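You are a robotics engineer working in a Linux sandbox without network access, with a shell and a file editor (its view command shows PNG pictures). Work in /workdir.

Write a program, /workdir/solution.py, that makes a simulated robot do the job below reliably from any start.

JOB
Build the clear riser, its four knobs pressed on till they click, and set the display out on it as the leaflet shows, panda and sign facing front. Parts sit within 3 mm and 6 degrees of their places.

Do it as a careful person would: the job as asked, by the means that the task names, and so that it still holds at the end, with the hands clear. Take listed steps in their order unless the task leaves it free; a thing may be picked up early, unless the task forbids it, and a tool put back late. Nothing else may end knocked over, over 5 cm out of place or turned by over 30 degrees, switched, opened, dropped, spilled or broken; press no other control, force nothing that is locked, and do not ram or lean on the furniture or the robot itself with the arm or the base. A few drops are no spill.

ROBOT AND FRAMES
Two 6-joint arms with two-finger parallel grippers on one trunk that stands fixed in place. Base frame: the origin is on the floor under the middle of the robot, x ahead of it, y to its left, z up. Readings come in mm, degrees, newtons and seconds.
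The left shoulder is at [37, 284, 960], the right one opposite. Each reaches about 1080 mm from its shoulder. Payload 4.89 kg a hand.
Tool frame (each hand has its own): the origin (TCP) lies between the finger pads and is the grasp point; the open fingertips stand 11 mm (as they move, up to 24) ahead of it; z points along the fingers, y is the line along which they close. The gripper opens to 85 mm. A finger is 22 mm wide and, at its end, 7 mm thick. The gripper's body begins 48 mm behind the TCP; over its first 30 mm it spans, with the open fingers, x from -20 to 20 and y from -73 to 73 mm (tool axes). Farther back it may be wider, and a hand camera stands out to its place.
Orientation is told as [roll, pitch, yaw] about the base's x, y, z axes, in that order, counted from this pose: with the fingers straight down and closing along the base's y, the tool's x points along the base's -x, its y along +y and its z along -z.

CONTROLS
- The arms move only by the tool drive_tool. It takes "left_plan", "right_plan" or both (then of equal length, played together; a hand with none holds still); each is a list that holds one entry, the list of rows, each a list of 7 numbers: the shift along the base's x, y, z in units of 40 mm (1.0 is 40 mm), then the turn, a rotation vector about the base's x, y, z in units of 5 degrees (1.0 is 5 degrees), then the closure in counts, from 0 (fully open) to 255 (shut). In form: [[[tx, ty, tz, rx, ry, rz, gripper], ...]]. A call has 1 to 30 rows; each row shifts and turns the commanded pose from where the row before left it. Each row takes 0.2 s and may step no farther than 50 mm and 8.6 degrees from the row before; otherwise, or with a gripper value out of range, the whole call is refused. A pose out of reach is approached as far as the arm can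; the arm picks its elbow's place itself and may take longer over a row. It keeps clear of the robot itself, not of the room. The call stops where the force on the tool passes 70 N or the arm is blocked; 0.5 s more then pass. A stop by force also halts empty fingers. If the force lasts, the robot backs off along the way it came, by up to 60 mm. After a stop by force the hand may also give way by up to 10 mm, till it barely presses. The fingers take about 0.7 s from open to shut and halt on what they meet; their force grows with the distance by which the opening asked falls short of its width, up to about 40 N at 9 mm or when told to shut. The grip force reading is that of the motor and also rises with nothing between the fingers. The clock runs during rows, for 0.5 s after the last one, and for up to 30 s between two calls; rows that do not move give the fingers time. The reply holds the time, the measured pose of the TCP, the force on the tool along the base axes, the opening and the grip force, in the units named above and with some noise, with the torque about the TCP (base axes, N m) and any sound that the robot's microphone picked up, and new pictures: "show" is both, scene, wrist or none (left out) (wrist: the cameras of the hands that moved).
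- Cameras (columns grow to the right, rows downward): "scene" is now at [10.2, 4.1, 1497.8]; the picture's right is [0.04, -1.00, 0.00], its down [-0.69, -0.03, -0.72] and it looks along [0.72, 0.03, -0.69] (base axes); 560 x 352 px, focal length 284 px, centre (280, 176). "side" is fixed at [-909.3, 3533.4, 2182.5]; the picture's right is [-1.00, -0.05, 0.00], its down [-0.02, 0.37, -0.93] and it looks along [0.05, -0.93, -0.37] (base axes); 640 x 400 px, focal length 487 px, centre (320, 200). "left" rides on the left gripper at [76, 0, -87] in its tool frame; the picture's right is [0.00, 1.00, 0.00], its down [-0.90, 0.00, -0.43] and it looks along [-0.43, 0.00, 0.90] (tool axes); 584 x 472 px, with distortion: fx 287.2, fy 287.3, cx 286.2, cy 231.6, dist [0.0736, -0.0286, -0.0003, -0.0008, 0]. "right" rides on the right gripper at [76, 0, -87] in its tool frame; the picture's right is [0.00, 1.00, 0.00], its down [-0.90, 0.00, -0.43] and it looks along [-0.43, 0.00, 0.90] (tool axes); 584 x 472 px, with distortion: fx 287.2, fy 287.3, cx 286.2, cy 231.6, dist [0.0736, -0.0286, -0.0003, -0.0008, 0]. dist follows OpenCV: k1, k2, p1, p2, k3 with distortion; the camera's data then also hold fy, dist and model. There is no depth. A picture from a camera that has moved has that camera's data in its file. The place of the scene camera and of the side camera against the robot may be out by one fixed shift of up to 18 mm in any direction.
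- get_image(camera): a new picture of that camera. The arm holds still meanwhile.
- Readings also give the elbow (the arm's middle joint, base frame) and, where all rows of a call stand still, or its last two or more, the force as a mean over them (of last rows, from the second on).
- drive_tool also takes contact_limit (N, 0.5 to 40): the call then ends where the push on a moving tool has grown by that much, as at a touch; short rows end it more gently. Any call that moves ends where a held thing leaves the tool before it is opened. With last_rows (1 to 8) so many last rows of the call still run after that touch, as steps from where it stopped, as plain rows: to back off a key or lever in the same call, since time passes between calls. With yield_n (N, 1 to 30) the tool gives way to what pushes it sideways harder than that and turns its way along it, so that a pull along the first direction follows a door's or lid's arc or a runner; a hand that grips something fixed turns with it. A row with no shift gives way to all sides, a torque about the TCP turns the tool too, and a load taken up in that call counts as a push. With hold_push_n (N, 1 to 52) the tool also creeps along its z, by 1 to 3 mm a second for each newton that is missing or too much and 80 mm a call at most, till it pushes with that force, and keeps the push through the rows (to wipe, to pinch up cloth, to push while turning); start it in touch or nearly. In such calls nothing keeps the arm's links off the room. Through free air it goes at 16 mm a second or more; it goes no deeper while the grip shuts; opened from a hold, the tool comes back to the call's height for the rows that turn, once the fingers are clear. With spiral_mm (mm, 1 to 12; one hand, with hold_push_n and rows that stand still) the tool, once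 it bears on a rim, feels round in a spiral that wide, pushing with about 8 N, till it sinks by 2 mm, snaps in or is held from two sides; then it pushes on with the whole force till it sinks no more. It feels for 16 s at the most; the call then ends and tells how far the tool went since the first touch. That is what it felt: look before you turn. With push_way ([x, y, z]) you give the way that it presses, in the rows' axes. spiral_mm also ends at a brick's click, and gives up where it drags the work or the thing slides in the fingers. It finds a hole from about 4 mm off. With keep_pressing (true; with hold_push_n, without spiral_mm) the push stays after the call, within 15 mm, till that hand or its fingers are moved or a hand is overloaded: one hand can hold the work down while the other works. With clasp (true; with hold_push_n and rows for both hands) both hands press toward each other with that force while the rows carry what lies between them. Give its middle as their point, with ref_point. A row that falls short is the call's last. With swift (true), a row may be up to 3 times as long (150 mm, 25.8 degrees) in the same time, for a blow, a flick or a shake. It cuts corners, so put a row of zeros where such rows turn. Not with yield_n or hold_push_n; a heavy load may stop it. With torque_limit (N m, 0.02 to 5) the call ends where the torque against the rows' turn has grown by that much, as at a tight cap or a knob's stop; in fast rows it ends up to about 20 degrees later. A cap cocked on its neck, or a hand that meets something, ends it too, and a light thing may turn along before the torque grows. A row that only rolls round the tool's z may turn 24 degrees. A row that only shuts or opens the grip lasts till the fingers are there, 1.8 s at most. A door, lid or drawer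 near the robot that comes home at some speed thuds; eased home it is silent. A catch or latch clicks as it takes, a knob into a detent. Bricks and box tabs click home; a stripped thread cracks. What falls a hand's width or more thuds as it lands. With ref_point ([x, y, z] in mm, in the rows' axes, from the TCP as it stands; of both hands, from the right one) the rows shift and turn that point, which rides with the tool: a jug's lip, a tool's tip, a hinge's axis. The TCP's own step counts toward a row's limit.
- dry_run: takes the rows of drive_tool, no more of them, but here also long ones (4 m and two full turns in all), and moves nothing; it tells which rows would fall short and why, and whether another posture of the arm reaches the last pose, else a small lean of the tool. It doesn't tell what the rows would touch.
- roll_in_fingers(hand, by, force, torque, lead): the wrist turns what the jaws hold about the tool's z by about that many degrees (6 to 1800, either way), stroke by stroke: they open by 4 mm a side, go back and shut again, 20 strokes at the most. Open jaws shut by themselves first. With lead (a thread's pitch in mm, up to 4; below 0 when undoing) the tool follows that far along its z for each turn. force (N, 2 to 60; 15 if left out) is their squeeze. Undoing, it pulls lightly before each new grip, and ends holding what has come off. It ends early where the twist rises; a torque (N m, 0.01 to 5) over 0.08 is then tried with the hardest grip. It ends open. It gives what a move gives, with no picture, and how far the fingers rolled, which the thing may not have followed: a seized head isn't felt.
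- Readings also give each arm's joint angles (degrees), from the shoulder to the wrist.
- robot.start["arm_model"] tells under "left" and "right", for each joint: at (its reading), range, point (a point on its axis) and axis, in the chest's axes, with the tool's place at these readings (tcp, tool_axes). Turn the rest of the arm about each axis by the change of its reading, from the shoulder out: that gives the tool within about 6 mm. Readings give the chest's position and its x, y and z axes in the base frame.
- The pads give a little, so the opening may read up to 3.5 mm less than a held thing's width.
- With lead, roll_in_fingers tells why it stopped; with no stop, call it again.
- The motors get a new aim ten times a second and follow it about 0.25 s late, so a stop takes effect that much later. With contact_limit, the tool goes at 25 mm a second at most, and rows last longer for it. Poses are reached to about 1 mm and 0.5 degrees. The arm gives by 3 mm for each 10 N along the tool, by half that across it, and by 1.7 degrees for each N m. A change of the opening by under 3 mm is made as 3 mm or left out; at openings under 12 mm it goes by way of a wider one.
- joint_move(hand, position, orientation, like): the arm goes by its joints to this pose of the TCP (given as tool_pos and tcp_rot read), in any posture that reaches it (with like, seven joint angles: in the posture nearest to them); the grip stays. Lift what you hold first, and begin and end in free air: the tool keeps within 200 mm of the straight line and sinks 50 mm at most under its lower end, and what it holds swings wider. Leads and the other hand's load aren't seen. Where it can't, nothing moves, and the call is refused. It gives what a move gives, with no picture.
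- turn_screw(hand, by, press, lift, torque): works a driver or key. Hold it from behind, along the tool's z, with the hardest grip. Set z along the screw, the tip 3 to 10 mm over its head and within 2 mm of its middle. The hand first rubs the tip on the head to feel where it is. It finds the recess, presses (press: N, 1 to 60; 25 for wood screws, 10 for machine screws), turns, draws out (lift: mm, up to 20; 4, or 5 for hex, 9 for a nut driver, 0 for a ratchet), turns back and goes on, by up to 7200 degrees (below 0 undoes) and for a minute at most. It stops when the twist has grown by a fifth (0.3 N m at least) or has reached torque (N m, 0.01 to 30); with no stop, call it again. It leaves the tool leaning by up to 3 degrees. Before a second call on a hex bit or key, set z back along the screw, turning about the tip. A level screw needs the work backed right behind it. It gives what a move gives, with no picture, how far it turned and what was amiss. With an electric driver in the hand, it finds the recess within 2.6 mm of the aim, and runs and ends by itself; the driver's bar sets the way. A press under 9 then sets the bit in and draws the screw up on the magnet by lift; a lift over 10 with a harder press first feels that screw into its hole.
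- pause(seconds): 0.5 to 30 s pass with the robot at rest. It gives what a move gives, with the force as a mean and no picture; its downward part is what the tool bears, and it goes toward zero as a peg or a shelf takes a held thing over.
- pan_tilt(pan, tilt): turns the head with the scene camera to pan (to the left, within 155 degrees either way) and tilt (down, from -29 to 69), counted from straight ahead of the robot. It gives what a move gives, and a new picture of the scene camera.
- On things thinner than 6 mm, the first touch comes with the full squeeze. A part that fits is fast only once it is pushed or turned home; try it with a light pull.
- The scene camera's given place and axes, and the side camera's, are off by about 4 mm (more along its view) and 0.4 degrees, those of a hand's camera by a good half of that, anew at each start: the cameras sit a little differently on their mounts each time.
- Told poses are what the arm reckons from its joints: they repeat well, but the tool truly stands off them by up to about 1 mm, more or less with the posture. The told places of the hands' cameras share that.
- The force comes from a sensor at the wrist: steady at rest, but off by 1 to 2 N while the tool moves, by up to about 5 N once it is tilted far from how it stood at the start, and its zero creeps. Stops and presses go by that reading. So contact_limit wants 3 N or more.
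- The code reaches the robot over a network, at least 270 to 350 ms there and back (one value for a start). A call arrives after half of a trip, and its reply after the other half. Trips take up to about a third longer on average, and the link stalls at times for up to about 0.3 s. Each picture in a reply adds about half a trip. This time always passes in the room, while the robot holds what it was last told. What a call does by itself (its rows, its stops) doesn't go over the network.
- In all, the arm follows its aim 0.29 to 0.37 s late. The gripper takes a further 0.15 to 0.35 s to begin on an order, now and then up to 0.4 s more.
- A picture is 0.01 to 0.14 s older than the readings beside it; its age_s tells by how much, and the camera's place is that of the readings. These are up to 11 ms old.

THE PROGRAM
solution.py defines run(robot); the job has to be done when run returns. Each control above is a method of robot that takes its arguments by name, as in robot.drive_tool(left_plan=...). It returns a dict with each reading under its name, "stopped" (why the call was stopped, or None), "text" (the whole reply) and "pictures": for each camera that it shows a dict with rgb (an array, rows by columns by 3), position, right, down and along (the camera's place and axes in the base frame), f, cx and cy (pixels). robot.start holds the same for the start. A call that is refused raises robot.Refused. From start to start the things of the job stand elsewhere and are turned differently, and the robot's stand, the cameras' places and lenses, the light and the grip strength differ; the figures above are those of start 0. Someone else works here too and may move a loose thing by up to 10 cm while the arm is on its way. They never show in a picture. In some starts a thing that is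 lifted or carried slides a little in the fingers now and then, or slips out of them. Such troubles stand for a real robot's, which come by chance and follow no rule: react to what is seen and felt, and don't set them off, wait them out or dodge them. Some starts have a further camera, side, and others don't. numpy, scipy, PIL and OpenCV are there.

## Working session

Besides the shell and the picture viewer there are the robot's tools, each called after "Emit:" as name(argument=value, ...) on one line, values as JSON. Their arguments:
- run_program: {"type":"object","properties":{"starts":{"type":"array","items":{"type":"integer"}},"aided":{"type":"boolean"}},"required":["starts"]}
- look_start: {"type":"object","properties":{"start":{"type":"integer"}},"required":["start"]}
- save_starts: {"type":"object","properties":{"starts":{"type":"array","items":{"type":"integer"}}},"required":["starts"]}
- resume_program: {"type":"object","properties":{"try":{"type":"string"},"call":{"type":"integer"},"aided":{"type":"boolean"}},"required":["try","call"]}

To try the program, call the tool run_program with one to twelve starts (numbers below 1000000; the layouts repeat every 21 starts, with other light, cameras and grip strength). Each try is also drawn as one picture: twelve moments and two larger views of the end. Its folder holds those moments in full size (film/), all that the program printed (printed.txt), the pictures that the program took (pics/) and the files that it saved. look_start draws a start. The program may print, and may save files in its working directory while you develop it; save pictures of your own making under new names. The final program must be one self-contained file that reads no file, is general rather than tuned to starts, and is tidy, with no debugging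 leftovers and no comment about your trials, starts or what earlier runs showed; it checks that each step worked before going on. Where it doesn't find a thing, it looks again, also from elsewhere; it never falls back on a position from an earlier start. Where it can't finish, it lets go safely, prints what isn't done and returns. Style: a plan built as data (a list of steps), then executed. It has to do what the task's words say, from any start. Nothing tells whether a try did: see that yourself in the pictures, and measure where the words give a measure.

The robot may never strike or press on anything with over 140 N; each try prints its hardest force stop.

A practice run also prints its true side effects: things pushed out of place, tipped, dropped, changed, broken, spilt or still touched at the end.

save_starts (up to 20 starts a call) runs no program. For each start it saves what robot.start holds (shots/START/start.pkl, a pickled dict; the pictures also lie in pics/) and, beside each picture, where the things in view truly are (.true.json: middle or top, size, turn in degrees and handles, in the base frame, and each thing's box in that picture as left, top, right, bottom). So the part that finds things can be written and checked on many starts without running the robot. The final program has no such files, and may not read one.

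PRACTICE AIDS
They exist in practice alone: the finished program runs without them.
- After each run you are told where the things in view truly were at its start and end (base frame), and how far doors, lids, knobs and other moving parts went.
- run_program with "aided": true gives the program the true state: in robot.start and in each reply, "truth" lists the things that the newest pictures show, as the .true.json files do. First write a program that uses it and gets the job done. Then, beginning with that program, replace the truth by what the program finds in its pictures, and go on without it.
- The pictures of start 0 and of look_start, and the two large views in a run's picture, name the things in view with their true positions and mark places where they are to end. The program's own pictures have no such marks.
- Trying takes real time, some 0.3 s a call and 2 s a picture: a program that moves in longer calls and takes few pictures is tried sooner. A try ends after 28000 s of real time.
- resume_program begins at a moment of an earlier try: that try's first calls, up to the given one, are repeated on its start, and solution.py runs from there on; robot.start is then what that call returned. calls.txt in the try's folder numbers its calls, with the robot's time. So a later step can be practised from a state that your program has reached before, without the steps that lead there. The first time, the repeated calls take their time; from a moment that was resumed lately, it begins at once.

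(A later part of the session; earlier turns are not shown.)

```bash
cd /workdir && cat src/f_scene.py src/e_hands.py; grep -n "post" runs/034_start112/log.txt | cut -c1-200 | head -70
```

```text
# ----------------------------------------------------------------------------- what stands where

INVENTORY = ["plinth", "rack", "leaflet", "red tub", "green tub", "yellow tin", "orange tin",
             "blue tin", "sign in holder", "panda", "dish", *["truffle"] * 3, *["knob"] * 4, "deck"]
FLOORS = {"plinth": PLINTH_TOP, "rack": RACK_TOP, "deck": DECK_TOP, "dish": DISH_FLOOR}


class Scene:
    """What is known of the table and the things on it."""

    def __init__(self):
        self.sides, self.things = None, []

    def all(self, kind):
        return [thing for thing in self.things if thing.kind == kind]

    def one(self, kind):
        return self.all(kind)[0]

    def riders(self, base):
        """The thing itself and, after it, everything that stands on it."""
        return [base] + [thing for thing in self.things
                         if thing is not base and thing.rides_on(base)]

    def without(self, *things):
        return [thing for thing in self.things if thing not in things and not thing.lost]

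    def inland(self, points):
        """How far the points lie inside the table's edges."""
        return -(points[..., :2] @ self.sides[:, :2].T + self.sides[:, 2]).max(-1)

    def sharpen(self, thing, views, reaches=(5, 3, 2, 2)):
        """Refine the pose of a resting thing by its edges, and by those of the parts set in it."""
        group = [rider for rider in self.riders(thing) if rider is thing or rider.rim]
        turn = 10 if thing.shows_yaw and not (thing.measured and len(views) == 1) else 0
        return refine(group, views, self.without(*group), [4, 4, 0, 0, 0, turn], reaches)

    def confirm(self, thing, views):
        """Whether the views show the thing about where it should be; if so, update its pose."""
        matcher = Matcher(thing, views, self.without(thing), thing.rest)
        expected, fits = thing.pose, []
        starts = [expected]
        if not thing.measured:
            spot = matcher.climb(expected @ inverse(matcher.rest), 3, 4 * thing.shows_yaw)
            starts.append(spot @ matcher.rest)
        for thing.pose in starts:
            fits.append((*self.sharpen(thing, views), thing.pose))
        count, share, pose = max(fits, key=lambda fit: fit[0])
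        likeness = matcher.likeness(pose @ inverse(matcher.rest))
        there = count >= 10 and (share > 0.5 or share > 0.3 and (likeness > 0.55 or count > 100))
        if thing.measured and len(views) == 1:
            # One picture only touches up a measured pose: the more it shows, the more it counts.
            shift = place_of(pose) - place_of(expected)
            there = there and (length(shift) < 2.5 or count > 150)
            pose = frame(shift * count / (count + 60)) @ expected
        thing.pose = pose if there else expected
        return there

    def ground(self, thing, step):
        """A grid of the spots on which the thing could lie, and what is under each."""
        spots = table_grid(step)
        under = np.full(spots.shape[:2], None)
        for base in self.without(*self.riders(thing)):
            if base.kind in FLOORS and base.shape.radius > thing.shape.radius:
                top = base.pose[2, 3] + FLOORS[base.kind]
                local = apply(inverse(base.pose), spots)
                over = (abs(local[..., :2]) < base.shape.points.max(0)[:2]).all(-1)
                over &= spots[..., 2] < top
                spots[over, 2], under[over] = top, base
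        return spots, under

    def matches(self, thing, views, rests, near, within, skip=()):
        """For each way of resting, the seat that suits the thing's colours best: within a
        distance of a point, but not around the points to skip. The likeliest comes first."""
        step = 5 if thing.kind in ("deck", "post") else float(np.clip(thing.shape.radius / 5, 4, 16))
        spots, under = self.ground(thing, step)
        allowed = (self.inland(spots) > 8) & (length(spots[..., :2] - near[:2]) < within)
        for point in skip:
            allowed &= length(spots[..., :2] - point[:2]) > (45 if thing.kind == "post" else 15)
        found = []
        for rest in rests:
            matcher = Matcher(thing, views, self.without(*self.riders(thing)), rest)
            spot = matcher.search(spots, allowed, step)
            if spot is None or self.inland(place_of(spot)) < 0 or matcher.likeness(spot, 0.1) < 0.42:
                continue
            base, pose = under.flat[length(spots - place_of(spot)).argmin()], spot @ matcher.rest
            found.append((matcher.score(spot), Seat(base, inverse(base.pose) @ pose if base else pose)))
        return [seat for _, seat in sorted(found, key=lambda entry: -entry[0])]

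    def discover(self, thing, views, rests=("upright",), near=Z, within=np.inf, skip=()):
        """Search the views for the thing; tells whether it was found."""
        seats = self.matches(thing, views, rests, near, within, skip)
        if seats:
            seats[0].receive(thing)
            self.sharpen(thing, views)
        if seats and thing.kind == "leaflet":       # its drawings make the colours a rough guide
            starts = thing.pose @ level(*grid(0, (-15, 0, 15), 0, range(-12, 13, 6)))
            best_fit(thing, starts, views, self.without(thing), 0.3, (15, 15, 0, 0, 0, 10))
        return bool(seats)

    def identify(self, thing, views):
        """Settle how a thing rests: of all the ways that its colours allow, it is the one whose
        outlines meet the most edges in close views. Tells whether they meet enough."""
        def turns(vectors):
            return [nudged(frame(), [0, 0, 0, *turn], thing.centre) @ thing.pose for turn in vectors]

        def rate(weight):
            counts, shares = np.transpose([self.recount(thing, view) for view in views])
            fits.append((weight * counts @ shares, counts @ shares / max(counts.sum(), 1), thing.seat))

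        if thing.kind == "post":
            return read_post(thing, views, [other for other in self.without(thing)
                                            if other.kind != "leaflet"])
        fits, radius = [], thing.shape.radius
        for seat in self.matches(thing, views, thing.shape.rests, thing.centre, radius + 10):
            seat.receive(thing)
            matcher = Matcher(thing, views, self.without(thing), thing.rest)
            yaws = np.arange(0, 360, (30 if radius < 20 else 180) if thing.lies else 360)
            for thing.pose in turns(np.outer(yaws, Z)):
                if radius < 20:     # its outline is much the same any way up, so its colour counts
                    spot = matcher.climb(thing.pose @ inverse(matcher.rest), 3, 0)
                    thing.pose = spot @ matcher.rest
                    self.sharpen(thing, views, (5, 3, 2))
                    rate(matcher.coverage(thing.pose @ inverse(matcher.rest)) ** 6)
                else:
                    self.sharpen(thing, views, (8, 5, 3))
                    rate(1)
        if not fits:
            return False
        _, share, seat = max(fits, key=lambda fit: fit[0])
        seat.receive(thing)
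        if thing.kind in PORTABLE and radius > 30 and (thing.lies or share < 0.5):
            # One side of it may be propped up on something.
            tilted = np.array(turns(12 * about(Z, np.arange(0, 360, 45))[:, :3, 0]))
            best_fit(thing, raised(tilted, radius / 6), views, self.without(thing))
            rate(0.85)
        _, share, seat = max(fits, key=lambda fit: fit[0])
        seat.receive(thing)
        if thing.kind == "sign":
            read_sign(thing, views[0])
        return share > 0.45

    def stuck(self, thing, views):
        """Whether the views show the thing aslant in the mouth of its hole; if so, update its pose."""
        seat = thing.pose
        tilt, azimuth = grid((8, 16, 24), range(0, 360, 30))
        starts = raised(seat, thing.rim - 4) @ turned(tilt[:, None] * about(Z, azimuth)[:, :3, 0])
        fitted = best_fit(thing, starts, views, self.without(thing), 0.6)
        return fitted and length(place_of(thing.pose) - place_of(seat)) < thing.rim + 5

    def recount(self, thing, view):
        """How many outline points of the thing meet edges, and what share, after a small shift."""
        pose, group = thing.pose, self.riders(thing)
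        result = refine(group, [view], self.without(*group), [1.5, 1.5, 0, 0, 0, 0], (4, 2))
        thing.pose = pose
        return result

    def free_spots(self, thing, near, reserved=()):
        """Well spread spots on the table with room for the thing, the nearest first."""
        relief = Relief(self.without(thing) + list(reserved))
        room = cv2.distanceTransform(np.uint8(relief.heights[0] == 0), cv2.DIST_L2, 3)
        spots = table_grid(10).reshape(-1, 3)
        room = room[tuple(relief.cells(spots).T)] - thing.shape.radius
        tools = frame(spots + 70 * Z) @ DOWN
        reached = np.maximum(posture(1, tools)[0], posture(-1, tools)[0]) > 15
        cost = length(spots[:, :2] - near[:2]) - 4 * room.clip(max=60)
        cost[(room < 16) | (self.inland(spots) < 55) | ~reached] = np.inf
        while np.isfinite(cost).any():
            spot = spots[cost.argmin()]
            yield spot
            cost[length(spots - spot) < 70] = np.inf

    def in_the_way(self, thing, paths, margin):
        """For each path of a sliding thing, which of the other things it comes too near."""
        others = self.without(*self.riders(thing))
        limit = thing.shape.points.max(0)[:2] + margin
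        hits = []
        for other in others:
            points = apply(other.pose, thing_skin(other.shape)[:, :3])
            points = points[points[:, 2] < TABLE + 70] * (1, 1, 0)
            edge = trace(points[ConvexHull(points[:, :2]).vertices], 12)
            hits.append((abs(apply(inverse(paths), edge)[..., :2]) < limit).all(-1).any((-1, -2)))
        return others, np.transpose(hits)

# --------------------------------------------------------------------------------------- hands

class Hand:
    """One arm with its gripper and its camera."""

    def __init__(self, robot, name, side):
        self.robot, self.name, self.side = robot, name, side
        self.lens, self.asked, self.clicked = Lens(), OPEN, False
        self.held, self.grasp, self.handle, self.tries = None, None, None, 0
        self.note(robot.start)

    def note(self, reply):
        self.tool = tool_pose(reply[f"{self.name}_tool_pos"], reply[f"{self.name}_tcp_rot"])
        self.opening = reply[f"{self.name}_grip_width"]
        self.force = np.array(reply[f"{self.name}_contact_force"])
        self.clicked |= "snap" in reply["text"] or "click" in reply["text"]
        if self.held:
            self.held.pose = self.tool @ inverse(self.grasp)

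    def play(self, rows, **options):
        """Play rows of six numbers; returns why the robot stopped short, or None."""
        counts = int(np.clip(round((OPEN - self.asked) / 0.335), 0, 255))
        for first in range(0, len(rows), 30):
            plan = [[[*map(float, row), counts] for row in rows[first:first + 30]]]
            reply = self.robot.drive_tool(**{f"{self.name}_plan": plan}, **options)
            self.note(reply)
            empty = self.opening < self.asked + 1.3 or "left the tool" in (reply["stopped"] or "")
            if self.held and empty:
                thing, self.held = self.held, None
                thing.lost = True
                raise Setback(f"the {thing.kind} slipped out of the fingers")
            if reply["stopped"]:
                return reply["stopped"]
        return None

    def rows(self, poses, strides):
        """The rows that lead through the poses, each leg in strides of at most so many mm."""
        rows, last = [], self.tool
        for pose, stride in zip(poses, np.broadcast_to(strides, len(poses))):
            shift = place_of(pose) - place_of(last)
            turn = Rotation.from_matrix(pose[:3, :3] @ last[:3, :3].T).as_rotvec(degrees=True)
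            count = int(np.ceil(max(length(shift) / stride, length(turn) / min(8, stride), 1)))
            rows += [np.r_[shift / 40, turn / 5] / count] * count
            last = pose
        return rows

    def go(self, poses, stride=30):
        """Move through free air."""
        stopped = self.play(self.rows(poses, stride) + [np.zeros(6)])
        if stopped or length(place_of(self.tool) - place_of(poses[-1])) > 12:
            raise Setback(f"the {self.name} arm did not get through ({stopped or 'it fell short'})")

    def lower(self, goal, gently=0, limit=4):
        """Go down to the goal, the last `gently` mm slowly, or till the tool meets something.
        Returns how far above the goal it then stands."""
        height = self.tool[2, 3] - goal[2, 3]
        self.go([within_reach(self.side, raised(goal, height))])
        beyond = 2 if self.held and not self.handle.hover else 0
        legs = [raised(goal, min(height, gently)), raised(goal, -beyond)]
        self.play(self.rows(legs, (5, 1.5)), contact_limit=limit)
        return self.tool[2, 3] - goal[2, 3]

    def slack(self):
        """How far the held thing could slide down before it left the fingers."""
        tips = apply(self.tool, [fingertip(self.opening) * Z])
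        return apply(self.held.pose, self.held.shape.points)[:, 2].max() - tips[0, 2]

    def rise(self, height):
        self.go([raised(self.tool, height)])

    def press(self, force, seconds=1.0, **options):
        """Push straight down with this force, then ease off. Returns the force that was reached."""
        self.play([np.zeros(6)] * round(seconds / 0.2), hold_push_n=force, push_way=[0, 0, -1],
                  **options)
        reached = self.force[2]
        for _ in range(3):
            if self.force[2] > 5:
                self.rise(0.25 * (self.force[2] - 2))
        return reached

    def move_fingers(self, opening):
        self.asked = float(np.clip(opening, 0, OPEN))
        self.play([np.zeros(6)] * 4)

    def look(self):
        picture = self.robot.get_image(camera=self.name)["pictures"][self.name]
        return View(picture, self.lens, self.tool, self.opening)


def vantage(point, distance, angles):
    """The tool pose at these angles from which the hand's camera looks at the point."""
    return tool_pose(point, angles) @ frame(np.array([0.43, 0, -0.9]) * distance - (76, 0, -87))
2: 580.6 STEP check that the posts stand straight call 1
8: 589.0   confirm post False n 63 share 0.26 like -0.04 [872.7 182.  747. ] 90.6 err [ -9.3 -11.   -4.4] yaw 0.0 tilt 0.0/15
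9: 589.0   refine post n 49 share 0.19 change [-1.9  3.   1.4] [ 0.2 -0.2  0.9] err [-3.5 -8.   5.5] yaw 0.0 tilt 7.8/15
10: 589.0   refine post n 100 share 0.40 change [2.6 3.1 1.4] [ 2.5 -1.5 20.7] err [-2.8 -4.3  5.8] yaw 0.0 tilt 5.3/15
11: 589.0   refine post n 110 share 0.44 change [ 2.7  3.1 -3.2] [  1.2  -1.5 -20.3] err [-2.2 -3.7  1.1] yaw -0.0 tilt 6.2/15
12: 589.0   refine post n 56 share 0.22 change [ 6.  -1.2  2.7] [-0.2 -3.4  0.2] err [-6.8 -4.   6.7] yaw 0.0 tilt 9.0/15
13: 589.0   refine post n 55 share 0.23 change [ 6.6 -4.6 -0.6] [-4.1 -2.7  0.6] err [-9.4 -4.8  2.6] yaw 0.0 tilt 12.9/15
14: 589.0   refine post n 45 share 0.18 change [ 7.1 -2.6  4.9] [-2.6 -3.9  0.2] err [-12.9  -7.2   8.1] yaw 0.0 tilt 12.7/15
15: 589.0   refine post n 54 share 0.21 change [ 2.  -9.9  2.7] [-6.7 -3.   0.2] err [-18.1 -14.5   5.9] yaw 0.0 tilt 12.8/15
16: 589.0   refine post n 61 share 0.25 change [ 1.8 -8.5 -2.9] [-6.5 -0.2 -0.3] err [-14.5 -17.1   1.3] yaw 0.0 tilt 7.5/15
17: 589.0   refine post n 61 share 0.25 change [-0.1  0.3 -1.7] [-2.1 -0.5 -1.4] err [-13.9 -15.4   2.6] yaw -0.0 tilt 6.7/15
18: 589.0   refine post n 47 share 0.18 change [-2.2  1.   1.4] [ 0.4  2.  -0.5] err [ -9.5 -18.2   5.4] yaw -0.0 tilt 8.7/15
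19: 589.0   refine post n 53 share 0.20 change [1.7 3.4 3.9] [ 1.2 -2.2 -0.6] err [ -5.8 -15.6   7.9] yaw 0.0 tilt 8.3/15
20: 589.0   refine post n 46 share 0.19 change [-0.5  3.5  0.5] [ 2.   1.8 -0.4] err [ -1.2 -13.3   4.2] yaw -0.0 tilt 10.5/15
21: 589.0   refine post n 43 share 0.18 change [1.  5.  3.8] [ 1.7  0.9 -1. ] err [ 8.2 -7.7  5.9] yaw -0.0 tilt 17.0/15
22: 589.0   refine post n 143 share 0.58 change [-0.3  0.6  2.7] [ -5.1  -4.9 -10.5] err [0.9 0.3 5.4] yaw 0.0 tilt 15.3/15
23: 589.0   refine post n 140 share 0.57 change [ 2.7 -1.6  1.2] [ 0.  -2.9 -4.4] err [-0.7  0.5  4. ] yaw -0.0 tilt 14.6/15
24: 589.0   refine post n 79 share 0.32 change [ 7.  -3.5  0.1] [-1.4 -2.8  0.4] err [-5.2  2.5  2. ] yaw 0.0 tilt 17.7/15
25: 589.0   refine post n 60 share 0.26 change [ 1.4 -0.6 -0.7] [-0.2 -0.6 -0.6] err [-16.3   2.1   1.6] yaw -0.0 tilt 16.5/15
26: 589.0   refine post n 55 share 0.23 change [-1.2 -3.5  0.9] [-3.   0.2 -0.4] err [-23.8  -3.9   2.9] yaw -0.0 tilt 17.5/15
27: 589.0   refine post n 65 share 0.25 change [-0.8  7.6  6.2] [ 2.5 -0.9  8.4] err [-26.2  -8.2   8.3] yaw -0.0 tilt 17.2/15
28: 589.0   refine post n 63 share 0.26 change [ 2.  -2.2  1. ] [-0.8 -0.7 -1.4] err [-21.6 -20.    3.4] yaw 0.0 tilt 16.2/15
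29: 589.0   refine post n 48 share 0.20 change [ 1.  -0.  -3.8] [-2.6 -0.8 -0.4] err [-16.8 -22.1  -0.9] yaw 0.0 tilt 14.3/15
30: 589.0   refine post n 33 share 0.13 change [-3.8 -1.   4.1] [0.7 2.9 0.5] err [-10.  -28.2   6.3] yaw 0.0 tilt 17.0/15
31: 589.0   refine post n 33 share 0.13 change [-0.4  3.7 -4.1] [2.  1.5 0.4] err [ -0.2 -22.5  -2.3] yaw -0.0 tilt 18.5/15
32: 589.0   refine post n 52 share 0.21 change [-2.5  3.3  4.2] [ 0.8  3.6 -1.1] err [  5.1 -16.3   5.6] yaw -0.0 tilt 19.6/15
33: 589.0   refine post n 69 share 0.29 change [-5.   2.7  0.3] [ 0.1  4.6 -0.6] err [12.8 -8.3 -2. ] yaw 0.0 tilt 28.6/15
34: 589.0   refine post n 68 share 0.29 change [-7.   0.9  4.9] [2.3 3.7 0.7] err [ 6.7 -0.2  3.7] yaw 0.0 tilt 26.2/15
35: 589.0   refine post n 66 share 0.26 change [ 2.6 -4.9  4.3] [-2.1 -1.7  4.8] err [1.2 7.  3.6] yaw 0.0 tilt 25.2/15
36: 589.0   refine post n 45 share 0.18 change [ 3.6 -5.4  2.5] [-4.1 -2.9 -0.8] err [-8.2 10.4  0.4] yaw -0.0 tilt 28.3/15
37: 589.0   refine post n 73 share 0.31 change [ 0.3 -1.7 -3.1] [-1.4  1.  -1.5] err [-19.3   8.7  -3.6] yaw -0.0 tilt 24.7/15
38: 589.0   refine post n 52 share 0.23 change [3.6 0.1 0.1] [-0.4 -0.1 -0.2] err [-25.9   0.8  -0.3] yaw -0.0 tilt 24.3/15
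39: 589.0   refine post n 43 share 0.17 change [ 3.7 -7.8  1.2] [-4.9 -1.7  1.5] err [-30.2 -15.2   0.1] yaw 0.0 tilt 26.0/15
40: 589.0   refine post n 57 share 0.25 change [ 4.3 -3.   1.5] [-1.1 -1.6 -1.5] err [-26.6 -24.2   0.8] yaw 0.0 tilt 24.9/15
41: 589.0   refine post n 48 share 0.21 change [1.  2.6 2.8] [ 2.9 -0.5 -0.2] err [-20.1 -31.    1.4] yaw 0.0 tilt 26.8/15
42: 589.0   refine post n 34 share 0.14 change [-1.2  5.7  1.6] [ 5.4 -0.4 -0.1] err [-10.6 -33.2  -1.1] yaw 0.0 tilt 29.4/15
43: 589.0   refine post n 33 share 0.12 change [-7.1  1.2  3.1] [0.8 5.9 0.7] err [  0.9 -30.1   1. ] yaw -0.0 tilt 28.1/15
44: 589.0   refine post n 40 share 0.17 change [-1.9  2.   2.8] [0.3 0.1 0.1] err [  9.  -20.5   2.4] yaw -0.0 tilt 24.3/15
45: 589.0 PRINT check that the posts stand straight: a post has left its hole; trying again
52: 604.2   confirm post False n 65 share 0.25 like -0.05 [872.8 182.6 747. ] 90.7 err [ -9.2 -10.4  -4.4] yaw 0.0 tilt 0.0/15
53: 604.2   refine post n 54 share 0.21 change [-3.6  2.5  4.5] [-0.8  1.  -0.9] err [-4.1 -7.1  8.5] yaw -0.0 tilt 9.0/15
54: 604.2   refine post n 97 share 0.38 change [3.3 3.4 0.8] [ -1.3  -4.6 -21.8] err [-2.3 -3.7  5.2] yaw -0.0 tilt 4.9/15
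55: 604.2   refine post n 99 share 0.40 change [ 2.5  3.1 -3.1] [  1.6  -0.9 -15.9] err [-2.3 -3.2  1.2] yaw 0.0 tilt 6.2/15
56: 604.2   refine post n 70 share 0.27 change [ 3.9 -3.8  3.2] [-1.7 -2.6 -0.9] err [-7.8 -4.6  7. ] yaw -0.0 tilt 10.1/15
57: 604.2   refine post n 65 share 0.26 change [ 6.1 -2.9  0.6] [-0.8 -3.7 -0.9] err [-10.7  -5.7   4.3] yaw -0.0 tilt 10.9/15
58: 604.2   refine post n 47 share 0.19 change [ 1.3 -2.5  1.7] [-2.8 -1.1 -0.4] err [-15.9  -6.2   5.4] yaw -0.0 tilt 10.5/15
59: 604.2   refine post n 55 share 0.22 change [ 1.9 -2.4  0.8] [-0.9  0.1 -0.3] err [-15.1 -12.    4.9] yaw 0.0 tilt 8.0/15
60: 604.2   refine post n 65 share 0.26 change [ 1.8 -6.4 -2.2] [-3.9 -1.4 -0.6] err [-15.7 -16.9   1.9] yaw 0.0 tilt 8.3/15
61: 604.2   refine post n 73 share 0.30 change [ 2.3  2.4 -1.9] [-0.7 -2.4  0.7] err [-13.1 -14.3   2.1] yaw 0.0 tilt 8.9/15
62: 604.2   refine post n 48 share 0.19 change [-1.6  1.1 -0.9] [-1.   3.  -0.2] err [ -7.8 -16.3   3.2] yaw 0.0 tilt 7.7/15
63: 604.2   refine post n 37 share 0.14 change [-3.3  1.4 -0. ] [1.  3.6 0.3] err [ -5.  -16.8   3.6] yaw 0.0 tilt 11.0/15
64: 604.2   refine post n 43 share 0.17 change [-3.6  0.6  2.8] [ 0.7  5.2 -0.5] err [ -1.  -14.4   6. ] yaw -0.0 tilt 13.0/15
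65: 604.2   refine post n 51 share 0.20 change [-0.3  4.2 -0.2] [2.1 0.8 1.8] err [ 6.8 -7.5  2. ] yaw 0.0 tilt 16.8/15
66: 604.2   refine post n 160 share 0.65 change [-0.2 -0.6  0.4] [ -5.8  -5.5 -12.8] err [ 0.8 -0.1  3. ] yaw 0.0 tilt 15.3/15
67: 604.2   refine post n 136 share 0.54 change [ 3.9 -1.7  2. ] [ -4.9 -13.8 -44.2] err [-0.6  1.4  4.9] yaw -0.0 tilt 14.7/15
68: 604.2   refine post n 82 share 0.33 change [ 6.7 -4.2 -0.3] [-2.1  1.  11.7] err [-5.2  2.8  1.6] yaw -0.0 tilt 18.0/15
69: 604.2   refine post n 57 share 0.25 change [ 3.2 -2.8 -0.8] [-1.3 -1.4  1.4] err [-15.6   1.3   1.1] yaw 0.0 tilt 17.9/15
70: 604.2   refine post n 57 share 0.22 change [-1.1  4.5  0.8] [ 2.1 -0.4  0.1] err [-24.4  -0.2   3.4] yaw -0.0 tilt 15.5/15
71: 604.2   refine post n 52 share 0.20 change [-1.3  7.4  5.1] [ 4.3  0.3 -0.5] err [-25.9  -7.2   7.5] yaw 0.0 tilt 16.3/15
72: 604.2   refine post n 68 share 0.29 change [ 3.4  1.1 -0.9] [ 0.3 -1.2 -2.7] err [-20.7 -16.9   1.2] yaw -0.0 tilt 17.2/15
73: 604.2   refine post n 49 share 0.21 change [1.  0.6 1.2] [-3.1 -7.1 17. ] err [-18.7 -23.2   3.3] yaw 0.0 tilt 17.4/15
74: 604.2   refine post n 29 share 0.11 change [-4.   1.2  9.2] [2.7 1.6 0.4] err [-11.4 -27.4  10.8] yaw 0.0 tilt 18.8/15
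75: 604.2   refine post n 27 share 0.10 change [-3.7  4.5  3.7] [3.2 2.4 0.2] err [ -2.7 -22.3   4.9] yaw -0.0 tilt 20.0/15
76: 604.2   refine post n 39 share 0.15 change [-0.5  6.   0.9] [ 3.8  0.6 -0.6] err [  4.3 -15.8   2.6] yaw -0.0 tilt 18.6/15
77: 604.2   refine post n 75 share 0.33 change [-3.8  2.6  2.1] [-0.6  2.7 -0.4] err [12.4 -7.1  0.7] yaw 0.0 tilt 26.7/15
78: 604.2   refine post n 74 share 0.32 change [-6.9  0.7  4.9] [-0.4  1.7 -7.1] err [ 6.5 -0.2  4. ] yaw -0.0 tilt 25.7/15
79: 604.2   refine post n 61 share 0.24 change [ 1.4 -6.4  1.6] [-3.8 -1.   0.2] err [2.4 6.7 0.1] yaw 0.0 tilt 27.0/15
80: 604.2   refine post n 56 share 0.22 change [-0.5 -5.6  2.9] [-3.7  0.2  1.6] err [-10.6  10.3   1. ] yaw 0.0 tilt 27.7/15
81: 604.2   refine post n 52 share 0.23 change [-0.7 -3.3 -1.2] [-1.7  0.9 -0. ] err [-20.9   7.7  -1.9] yaw -0.0 tilt 25.1/15
82: 604.2   refine post n 47 share 0.20 change [ 2.2 -5.2 -0.4] [-1.4  0.3 -0.5] err [-26.8  -2.9  -0.8] yaw -0.0 tilt 24.5/15
```

```bash
cd /workdir && cat src/a_geometry.py src/b_shapes.py
```

```text
"""Build the clear riser and set the cocoa display out on it as the leaflet shows.

The hand cameras find every part and are calibrated on the deck's printed outlines. The plinth
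is drawn to where both arms reach it. Each step of PLAN then looks at its part, chooses a grasp
that is free at both ends, carries the part low, seats it by touch and looks at the result.
Lengths are in mm, angles in degrees, forces in newtons; poses are 4x4 matrices in the base frame.
"""
from contextlib import suppress
from dataclasses import dataclass, field
from functools import cache, cached_property
from itertools import compress, islice, product

import cv2
import numpy as np
from scipy.ndimage import map_coordinates
from scipy.optimize import least_squares
from scipy.spatial import ConvexHull
from scipy.spatial.transform import Rotation

TABLE = 740.0
X, Y, Z = np.eye(3)
inverse = np.linalg.inv


class Setback(Exception):
    """An attempt went wrong in a way that another look and another try may mend."""


# ------------------------------------------------------------------------------------ geometry

def length(vectors):
    return np.linalg.norm(vectors, axis=-1)


def frame(position=(0, 0, 0), rotation=np.eye(3)):
    """Poses from positions and rotation matrices; leading axes broadcast."""
    position, rotation = np.asarray(position, float), np.asarray(rotation, float)
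    poses = np.zeros(np.broadcast_shapes(position.shape[:-1], rotation.shape[:-2]) + (4, 4))
    poses[..., :3, :3], poses[..., :3, 3], poses[..., 3, 3] = rotation, position, 1
    return poses


def turned(vectors):
    """Poses that only turn, by these rotation vectors."""
    vectors = np.asarray(vectors, float)
    matrices = Rotation.from_rotvec(vectors.reshape(-1, 3), degrees=True).as_matrix()
    return frame(rotation=matrices.reshape(vectors.shape[:-1] + (3, 3)))


def about(axis, angles):
    return turned(np.multiply.outer(angles, axis))


def level(x, y, z, yaw=0):
    return frame(np.stack(np.broadcast_arrays(x, y, z), -1)) @ about(Z, yaw)


def raised(poses, height):
    return frame(np.multiply.outer(height, Z)) @ poses


def nudged(pose, change, pivot=(0, 0, 0)):
    """The pose shifted by change[:3] and turned by change[3:] about a pivot, in its own axes."""
    return pose @ frame(np.add(pivot, change[:3])) @ turned(change[3:]) @ frame(np.negative(pivot))


def apply(poses, points):
    return np.asarray(points) @ poses[..., :3, :3].swapaxes(-1, -2) + poses[..., None, :3, 3]


def place_of(poses):
    return poses[..., :3, 3]


def yaw_of(poses):
    return np.degrees(np.arctan2(poses[..., 1, 0], poses[..., 0, 0]))


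def tilt_of(poses):
    return np.degrees(np.arccos(np.clip(poses[..., 2, 2], -1, 1)))


def angle_between(first, second):
    trace = (first[..., :3, :3] * second[..., :3, :3]).sum((-1, -2))
    return np.degrees(np.arccos(np.clip((trace - 1) / 2, -1, 1)))


def close(first, second, limit):
    """Whether two poses differ by less than so many mm and as many degrees."""
    return max(length(place_of(first) - place_of(second)), angle_between(first, second)) < limit


def wrap(angles):
    return (angles + 180) % 360 - 180


def grid(*axes):
    """All combinations of the values, one array for each axis."""
    return [a.ravel() for a in np.meshgrid(*axes, indexing="ij")]


def outline(half_x, half_y, corner):
    """The corners of a rounded rectangle."""
    arc = np.radians(np.linspace(0, 90, 7 if corner > 6 else 3))
    quarter = np.c_[half_x - corner * (1 - np.cos(arc)), half_y - corner * (1 - np.sin(arc))]
    return np.vstack([quarter, quarter[::-1] * (-1, 1), -quarter, quarter[::-1] * (1, -1)])


def spread_over(spans, spacing):
    """Where evenly spaced points fall on a chain of spans: on which span, and at what share."""
    walked = np.r_[0, np.cumsum(spans)]
    stops = np.arange(0, walked[-1], spacing)
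    span = np.searchsorted(walked, stops, "right") - 1
    return span, ((stops - walked[span]) / spans[span])[:, None]


def trace(corners, spacing):
    """Evenly spaced points around a polygon."""
    sides = np.roll(corners, -1, 0) - corners
    side, share = spread_over(length(sides), spacing)
    return corners[side] + share * sides[side]

# -------------------------------------------------------------------------------------- shapes
# A thing's origin is the middle of its underside and its front is its own -y side.

@dataclass(eq=False)
class Part:
    """A convex piece of a thing. Its role is "solid", "support" (things may stand on it),
    "print" (a flat patch), "line" (a printed outline) or "clear" (solid, but not to be seen)."""
    colour: str
    points: np.ndarray
    role: str = "solid"

    @cached_property
    def hull(self):
        return ConvexHull(self.points)

    @cached_property
    def planes(self):
        return np.unique(self.hull.equations.round(4), axis=0)

    def silhouette(self, eye):
        """The two ends of each edge that parts the facets facing the eye from the others."""
        hull = self.hull
        facing = hull.equations[:, :3] @ eye + hull.equations[:, 3] > 0
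        facet, corner = np.nonzero(facing[:, None] & ~facing[hull.neighbors])
        return [self.points[hull.simplices[facet, (corner + i) % 3]] for i in (1, 2)]

    def moved(self, pose):
        return Part(self.colour, apply(pose, self.points), self.role)

    def contains(self, points):
        return (points @ self.planes[:, :3].T + self.planes[:, 3]).max(-1) < -0.05

    def crossed(self, starts, ways, first, last):
        """Whether the lines start + t * way pass through the part, for t from first to last."""
        outside = starts @ self.planes[:, :3].T + self.planes[:, 3] + 0.6
        rate = ways @ self.planes[:, :3].T + 1e-9
        crossing = -outside / rate
        enters = np.where(rate < 0, crossing, first).max(-1).clip(min=first)
        return enters < np.where(rate > 0, crossing, last).min(-1).clip(max=last)

    def surface(self, count):
        """Points spread over the surface, and their normals."""
        if self.role == "line":
            ring = self.points[:len(self.points) // 2]
            points = trace(ring, length(ring - np.roll(ring, 1, 0)).sum() / count)
            return points, np.tile(Z, (len(points), 1))
        corners = self.points[self.hull.simplices]
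        area = np.cumsum(length(np.cross(*(corners[:, 1:] - corners[:, :1]).swapaxes(0, 1))))
        facet = np.searchsorted(area, (np.arange(count) + 0.5) / count * area[-1])
        weights = np.random.default_rng(0).dirichlet((1, 1, 1), count)
        return np.einsum("nk,nkd->nd", weights, corners[facet]), self.hull.equations[facet, :3]


def slab(colour, half_x, half_y, bottom, top, at=(0, 0), corner=0.2, role="solid"):
    ring = outline(half_x, half_y, corner) + at
    return Part(colour, np.vstack([np.c_[ring, np.full(len(ring), z)] for z in (top, bottom)]), role)


def soft_box(colour, half_x, half_y, bottom, top, radius):
    """A box with all of its edges rounded."""
    insets = [(radius * (1 - np.cos(a)), radius * (1 - np.sin(a))) for a in np.radians([0, 45, 80])]
    return Part(colour, np.vstack([
        slab(colour, half_x - side, half_y - side, bottom + end, top - end, corner=radius - side).points
        for side, end in insets]))


def lathe(colour, profile, at=(0, 0), role="solid"):
    angles = np.radians(np.arange(0, 360, 15))
    rings = [np.c_[r * np.cos(angles), r * np.sin(angles), np.full(24, z)] for r, z in profile]
    return Part(colour, np.vstack(rings) + (*at, 0), role)


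def drum(colour, radius, bottom, top, at=(0, 0), role="solid"):
    return lathe(colour, [(radius, top), (radius, bottom)], at, role)


def egg(colour, centre, radii, turn=(0, 0, 0)):
    ball = lathe(colour, [(np.cos(a), np.sin(a)) for a in np.radians(np.arange(-80, 90, 20))])
    rotation = Rotation.from_euler("xyz", turn, degrees=True).as_matrix()
    return Part(colour, ball.points * radii).moved(frame(centre, rotation))


# The ways of resting, by how far the thing has tipped over and has rolled about its own axis.
RESTS = {"upright": (0, 0), "on its head": (150, 0), "upside down": (180, 0),
         **{f"lying {roll}": (90, roll) for roll in range(0, 360, 45)}}
LYING = list(RESTS)[3:]
PROPPED = 73                # the tilt of a post that lies with one end on the plinth or the rack


@cache
def tipped(rest):
    return about(Y, RESTS[rest][0]) @ about(Z, RESTS[rest][1])


@dataclass(eq=False)
class Shape:
    """What a kind of thing looks like, and the ways in which it comes to rest on level ground,
    the one in which it is set down first. It looks the same again after a turn by `repeat`."""
    parts: list
    repeat: int = 360
    rests: tuple = ("upright",)

    @cached_property
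    def points(self):
        return np.vstack([part.points for part in self.parts])

    @cached_property
    def middle(self):
        return (self.points.min(0) + self.points.max(0)) / 2

    @cached_property
    def radius(self):
        return length(self.points - self.middle).max()

    @cache
    def resting(self, rest):
        """Its pose over the origin when it rests this way: rocked till its weight lies lowest."""
        if rest == "upright":
            return frame()
        pose = about(Y, PROPPED)
        if rest != "propped":
            poses = turned(np.transpose(grid(*[np.arange(-12, 13)] * 2, 0))) @ tipped(rest)
            below = poses[:, 2, :3] @ (self.samples[0].mean(0) - self.points).T
            pose = poses[(below.max(1) + 0.03 * angle_between(poses, tipped(rest))).argmin()]
        pose = pose @ frame(-self.middle)
        return raised(pose, -apply(pose, self.points)[:, 2].min())

    @cached_property
    def solids(self):
        return [part for part in self.parts if part.role in ("solid", "support")]

    @cached_property
    def samples(self):
        """Points on the visible surface, with their normals and the bits of their colours."""
        coloured = [part for part in self.parts if part.colour]
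        total = sum(part.hull.area ** 0.5 for part in coloured)
        found = []
        for part in coloured:
            points, normals = part.surface(int(260 * part.hull.area ** 0.5 / total))
            bare = np.ones(len(points), bool)
            for other in self.parts:
                if other.role not in ("clear", "line"):
                    bare &= ~other.contains(points)
            found.append((points[bare], normals[bare], np.full(bare.sum(), bits_of(part))))
        return [np.concatenate(column) for column in zip(*found)]


POST_HOLES = [(-163, 73.5), (163, 73.5), (-163, -2.5), (163, -2.5)]
SOCKETS = {"yellow": (-125, -60), "orange": (-55, -60), "blue": (15, -60)}
SLOT = (110, -60)
MARKS = {"green tub": (-112, -3.1), "red tub": (-43, -3.1), "panda": (28.1, -3.1),
         "dish": (103.2, -3.1)}
RACK_HOLES = [(x, 0) for x in (-72, -24, 24, 72)]
PLINTH_TOP, RACK_TOP, DECK_TOP, DISH_FLOOR, SHOULDER = 20, 18, 5, 4, 98


def plinth_shape():
    flat = dict(bottom=PLINTH_TOP - 0.1, top=PLINTH_TOP + 0.1, role="print")
    parts = [slab("wood", 189.8, 94.7, 0, PLINTH_TOP, role="support"),
             slab("brass", 44.8, 8, PLINTH_TOP, PLINTH_TOP + 12, SLOT)]
    parts += [drum("", 3.9, at=at, **flat) for at in POST_HOLES]
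    for colour, (x, y) in SOCKETS.items():
        parts += [drum(colour, 19.6, at=(x, y), **flat),
                  slab(colour, 22, 6.8, at=(x, y - 28.1), **flat)]
    return Shape(parts)


def deck_shape():
    line = dict(bottom=DECK_TOP - 0.5, top=DECK_TOP - 0.4, role="line")
    return Shape([slab("line", 30.3, 24.3, at=MARKS["green tub"], corner=4, **line),
                  slab("line", 30.3, 24.3, at=MARKS["red tub"], corner=4, **line),
                  drum("line", 27.4, at=MARKS["panda"], **line),
                  slab("line", 29.3, 51.3, at=MARKS["dish"], corner=4, **line),
                  slab("", 180, 57.5, 0, DECK_TOP, role="clear"),
                  slab("", 148, 2, DECK_TOP, 30, (0, 55.5), role="clear")])


def tin_shape(colour):
    return Shape([drum(colour, 17.6, 0, 49.5), drum(colour, 18.3, 49.5, 61.5),
                  drum("label", 17.8, 19, 40, role="print")], 15, ("upright", "lying 0"))


def tub_shape(colour):
    return Shape([soft_box(colour, 27.4, 21.3, 0, 84, 3.4), soft_box(colour, 29, 23, 76.6, 88, 3.9),
                  slab("label", 20.1, 21.5, 15.6, 60.8, role="print")],
                 180, ("upright", "lying 0", "lying 90"))


def dish_shape():
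    walls = [slab("", 1.5, 48, 0, 20, (x, 0), role="clear") for x in (-26.3, 26.3)]
    walls += [slab("", 25, 1.5, 0, 20, (0, y), role="clear") for y in (-49.3, 49.3)]
    return Shape([slab("rim", 26.5, 49.4, 19.7, 19.8, corner=11, role="line"), *walls,
                  slab("paper glare", 20, 43, 0, DISH_FLOOR - 1, corner=8, role="floor")],
                 180, ("upright", "upside down", "lying 0"))


def panda_shape():
    parts = [drum("lawn", 26.3, 0, 5.5), egg("paper glare", (0, 2.9, 26.4), (20.3, 18, 21.7)),
             egg("paper glare", (0, -0.2, 58.9), (18.7, 16.4, 16.4))]
    for side in (-1, 1):
        parts += [egg("black", (side * 13.1, 0.6, 73.2), (5.6, 2.7, 5.8)),
                  egg("black", (side * 6.3, -13, 59.5), (4.5, 3, 5)),
                  egg("black", (side * 15.1, -6.2, 36.8), (5.8, 12.6, 6), (21.5, 0, -19.5 * side)),
                  egg("black", (side * 12.4, -14.7, 15.5), (8.2, 10.6, 6.9))]
    return Shape(parts, rests=("upright", *LYING))


def leaflet_shape():
    parts = [slab("paper label", 211, 1.5, 1, 70, role="print"), slab("", 212, 1, 0, 304)]
    return Shape([part.moved(about(X, -29.5)) for part in parts])


SHAPES = {
    "plinth": plinth_shape(),
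    "deck": deck_shape(),
    "leaflet": leaflet_shape(),
    "rack": Shape([slab("wood", 95, 25, 0, RACK_TOP, role="support")], repeat=180),
    "holder": Shape([slab("wood", 45, 22, 0, 6), slab("wood", 45, 8, 6, 18)], repeat=180),
    "post": Shape([drum("gleam", 3.6, 0, 13), drum("gleam", 7.5, 13, SHOULDER),
                   drum("gleam", 7.5, SHOULDER - 0.1, SHOULDER + 0.1, role="print"),
                   lathe("gleam", [(3.8, SHOULDER), (3.8, 112), (2.6, 113.3)])], 15,
                  ("lying 0", "propped")),
    "sign": Shape([slab("purple", 40, 2, 0, 60)], rests=("lying 270", "lying 90", "upright", "lying 0")),
    "knob": Shape([lathe("brass", [(10, 0), (9.9, 13.5), (9, 16.3), (5.5, 18)]),
                   drum("black", 4, -0.1, 0.1, role="print")],
                  15, ("upright", "lying 0", "upside down")),
    "dish": dish_shape(),
    "panda": panda_shape(),
    "truffle": Shape([lathe("foil", [(10.6, 0), (10.8, 7), (10.6, 11), (9.3, 14.5), (6.3, 17.3),
                                     (2.5, 19.5)]), drum("foil", 10.6, -0.1, 0.1, role="print")],
                     15, ("upright", "lying 0", "on its head")),
    **{f"{colour} tin": tin_shape(colour) for colour in SOCKETS},
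    **{f"{colour} tub": tub_shape(colour) for colour in ("green", "red")},
}
PORTABLE = set(SHAPES) - {"plinth", "deck", "leaflet", "rack", "holder"}
SIGN_IN_HOLDER = frame((0, 0, 6))
SHAPES["sign in holder"] = Shape(
    [SHAPES["sign"].parts[0].moved(SIGN_IN_HOLDER), *SHAPES["holder"].parts], repeat=180)


class Thing:
    """Something on the table. It moves along with the thing that it is `on`, and its `rim` tells
    how deep it sits in a hole of that thing, or over a peg."""

    def __init__(self, kind, pose, on=None, rim=0, lost=False):
        self.kind, self.on, self.rim, self.lost = kind, on, rim, lost
        self.pose, self.misses = pose, 0
        self.measured = False       # whether its yaw is known better than one picture tells it
        self.seats = []             # where it was last bound for, and where it was taken from

    @property
    def pose(self):
        return self.on.pose @ self.local if self.on else self.local

    @pose.setter
    def pose(self, pose):
        self.local = inverse(self.on.pose) @ pose if self.on else pose

    @property
    def seat(self):
        return Seat(self.on, self.local, self.rim)

    def lose(self):
        self.lost, self.seats = True, [self.seat]

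    def attach(self, base):
        pose, self.on = self.pose, base
        self.pose = pose

    @property
    def shape(self):
        return SHAPES[self.kind]

    @property
    def centre(self):
        return apply(self.pose, [self.shape.middle])[0]

    @property
    def rest(self):
        up = self.pose[2]
        return max(RESTS, key=lambda rest: tipped(rest)[2] @ up)

    @property
    def lies(self):
        return 0 < RESTS[self.rest][0] < 180

    @property
    def shows_yaw(self):
        return self.shape.repeat > 15 or self.lies

    @property
    def loose(self):
        return self.kind in PORTABLE and self.on is None

    @property
    def stack(self):
        """The bodies that can shift on their own, from the table up to the one it belongs to."""
        return (self.on.stack if self.on else []) + ([] if self.rim else [self])

    def rides_on(self, other):
        return self is other or (self.on is not None and self.on.rides_on(other))


@dataclass
class Seat:
    """A place for a thing, in the frame of the thing under it or, without one, on the table."""
    base: Thing
    place: np.ndarray
    rim: float = 0

    @property
    def pose(self):
        return self.base.pose @ self.place if self.base else self.place

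    def holds(self, thing):
        """Whether the thing sits here, well within what the job allows."""
        miss, repeat = inverse(self.pose) @ thing.pose, thing.shape.repeat
        turn = abs((yaw_of(miss) + repeat / 2) % repeat - repeat / 2) * thing.shows_yaw
        near = length(place_of(miss)) < (3 if thing.kind == "deck" or thing.misses > 1 else 2)
        return thing.on is self.base and near and max(turn, tilt_of(miss)) < 4

    def receive(self, thing):
        thing.on, thing.local, thing.rim, thing.measured = self.base, self.place, self.rim, False


# --------------------------------------------------------------------------------- the gripper

OPEN = 85.3


def fingertip(opening):
    """How far the fingertips stand ahead of the TCP; they swing forward as they close."""
    return np.sqrt(57.5 ** 2 - (opening / 2 - 5.5) ** 2) - 33


def finger_parts(opening):
    """Pad, back and knuckle of both fingers in the tool frame, from rows of
    (half width, inner y, outer y, z)."""
    y, tip = opening / 2, fingertip(opening)
    pad = [(11, y, y + 7.3, tip), (11, y, y + 7.3, tip - 37.5)]
    back = [(8, y + 7, y + 11, tip - 6), (8, y + 7, y + 12.7, tip - 8),
            (11, y + 7, y + 14, tip - 37.5)]
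    knuckle = [(13.5, y + 3, y + 14, tip - 37.5), (19.5, y + 2, y + 31, tip - 49),
               (19.5, 8, 62 + y / 4, -75)]
    return [Part("", np.array([(sx * half, sy * edge, z) for half, *edges, z in rows
                               for edge in edges for sx in (-1, 1)]))
            for rows in (pad, back, knuckle) for sy in (-1, 1)]


PALM = slab("", 22, 30, -80, -49)
WRIST = [drum("", 42, -150, -80), slab("", 30, 26, -125, -72, (72, 0)),
         slab("", 12, 26, -120, -68, (-48, 0))]
FOREARM = drum("", 62, -300, -150)
```

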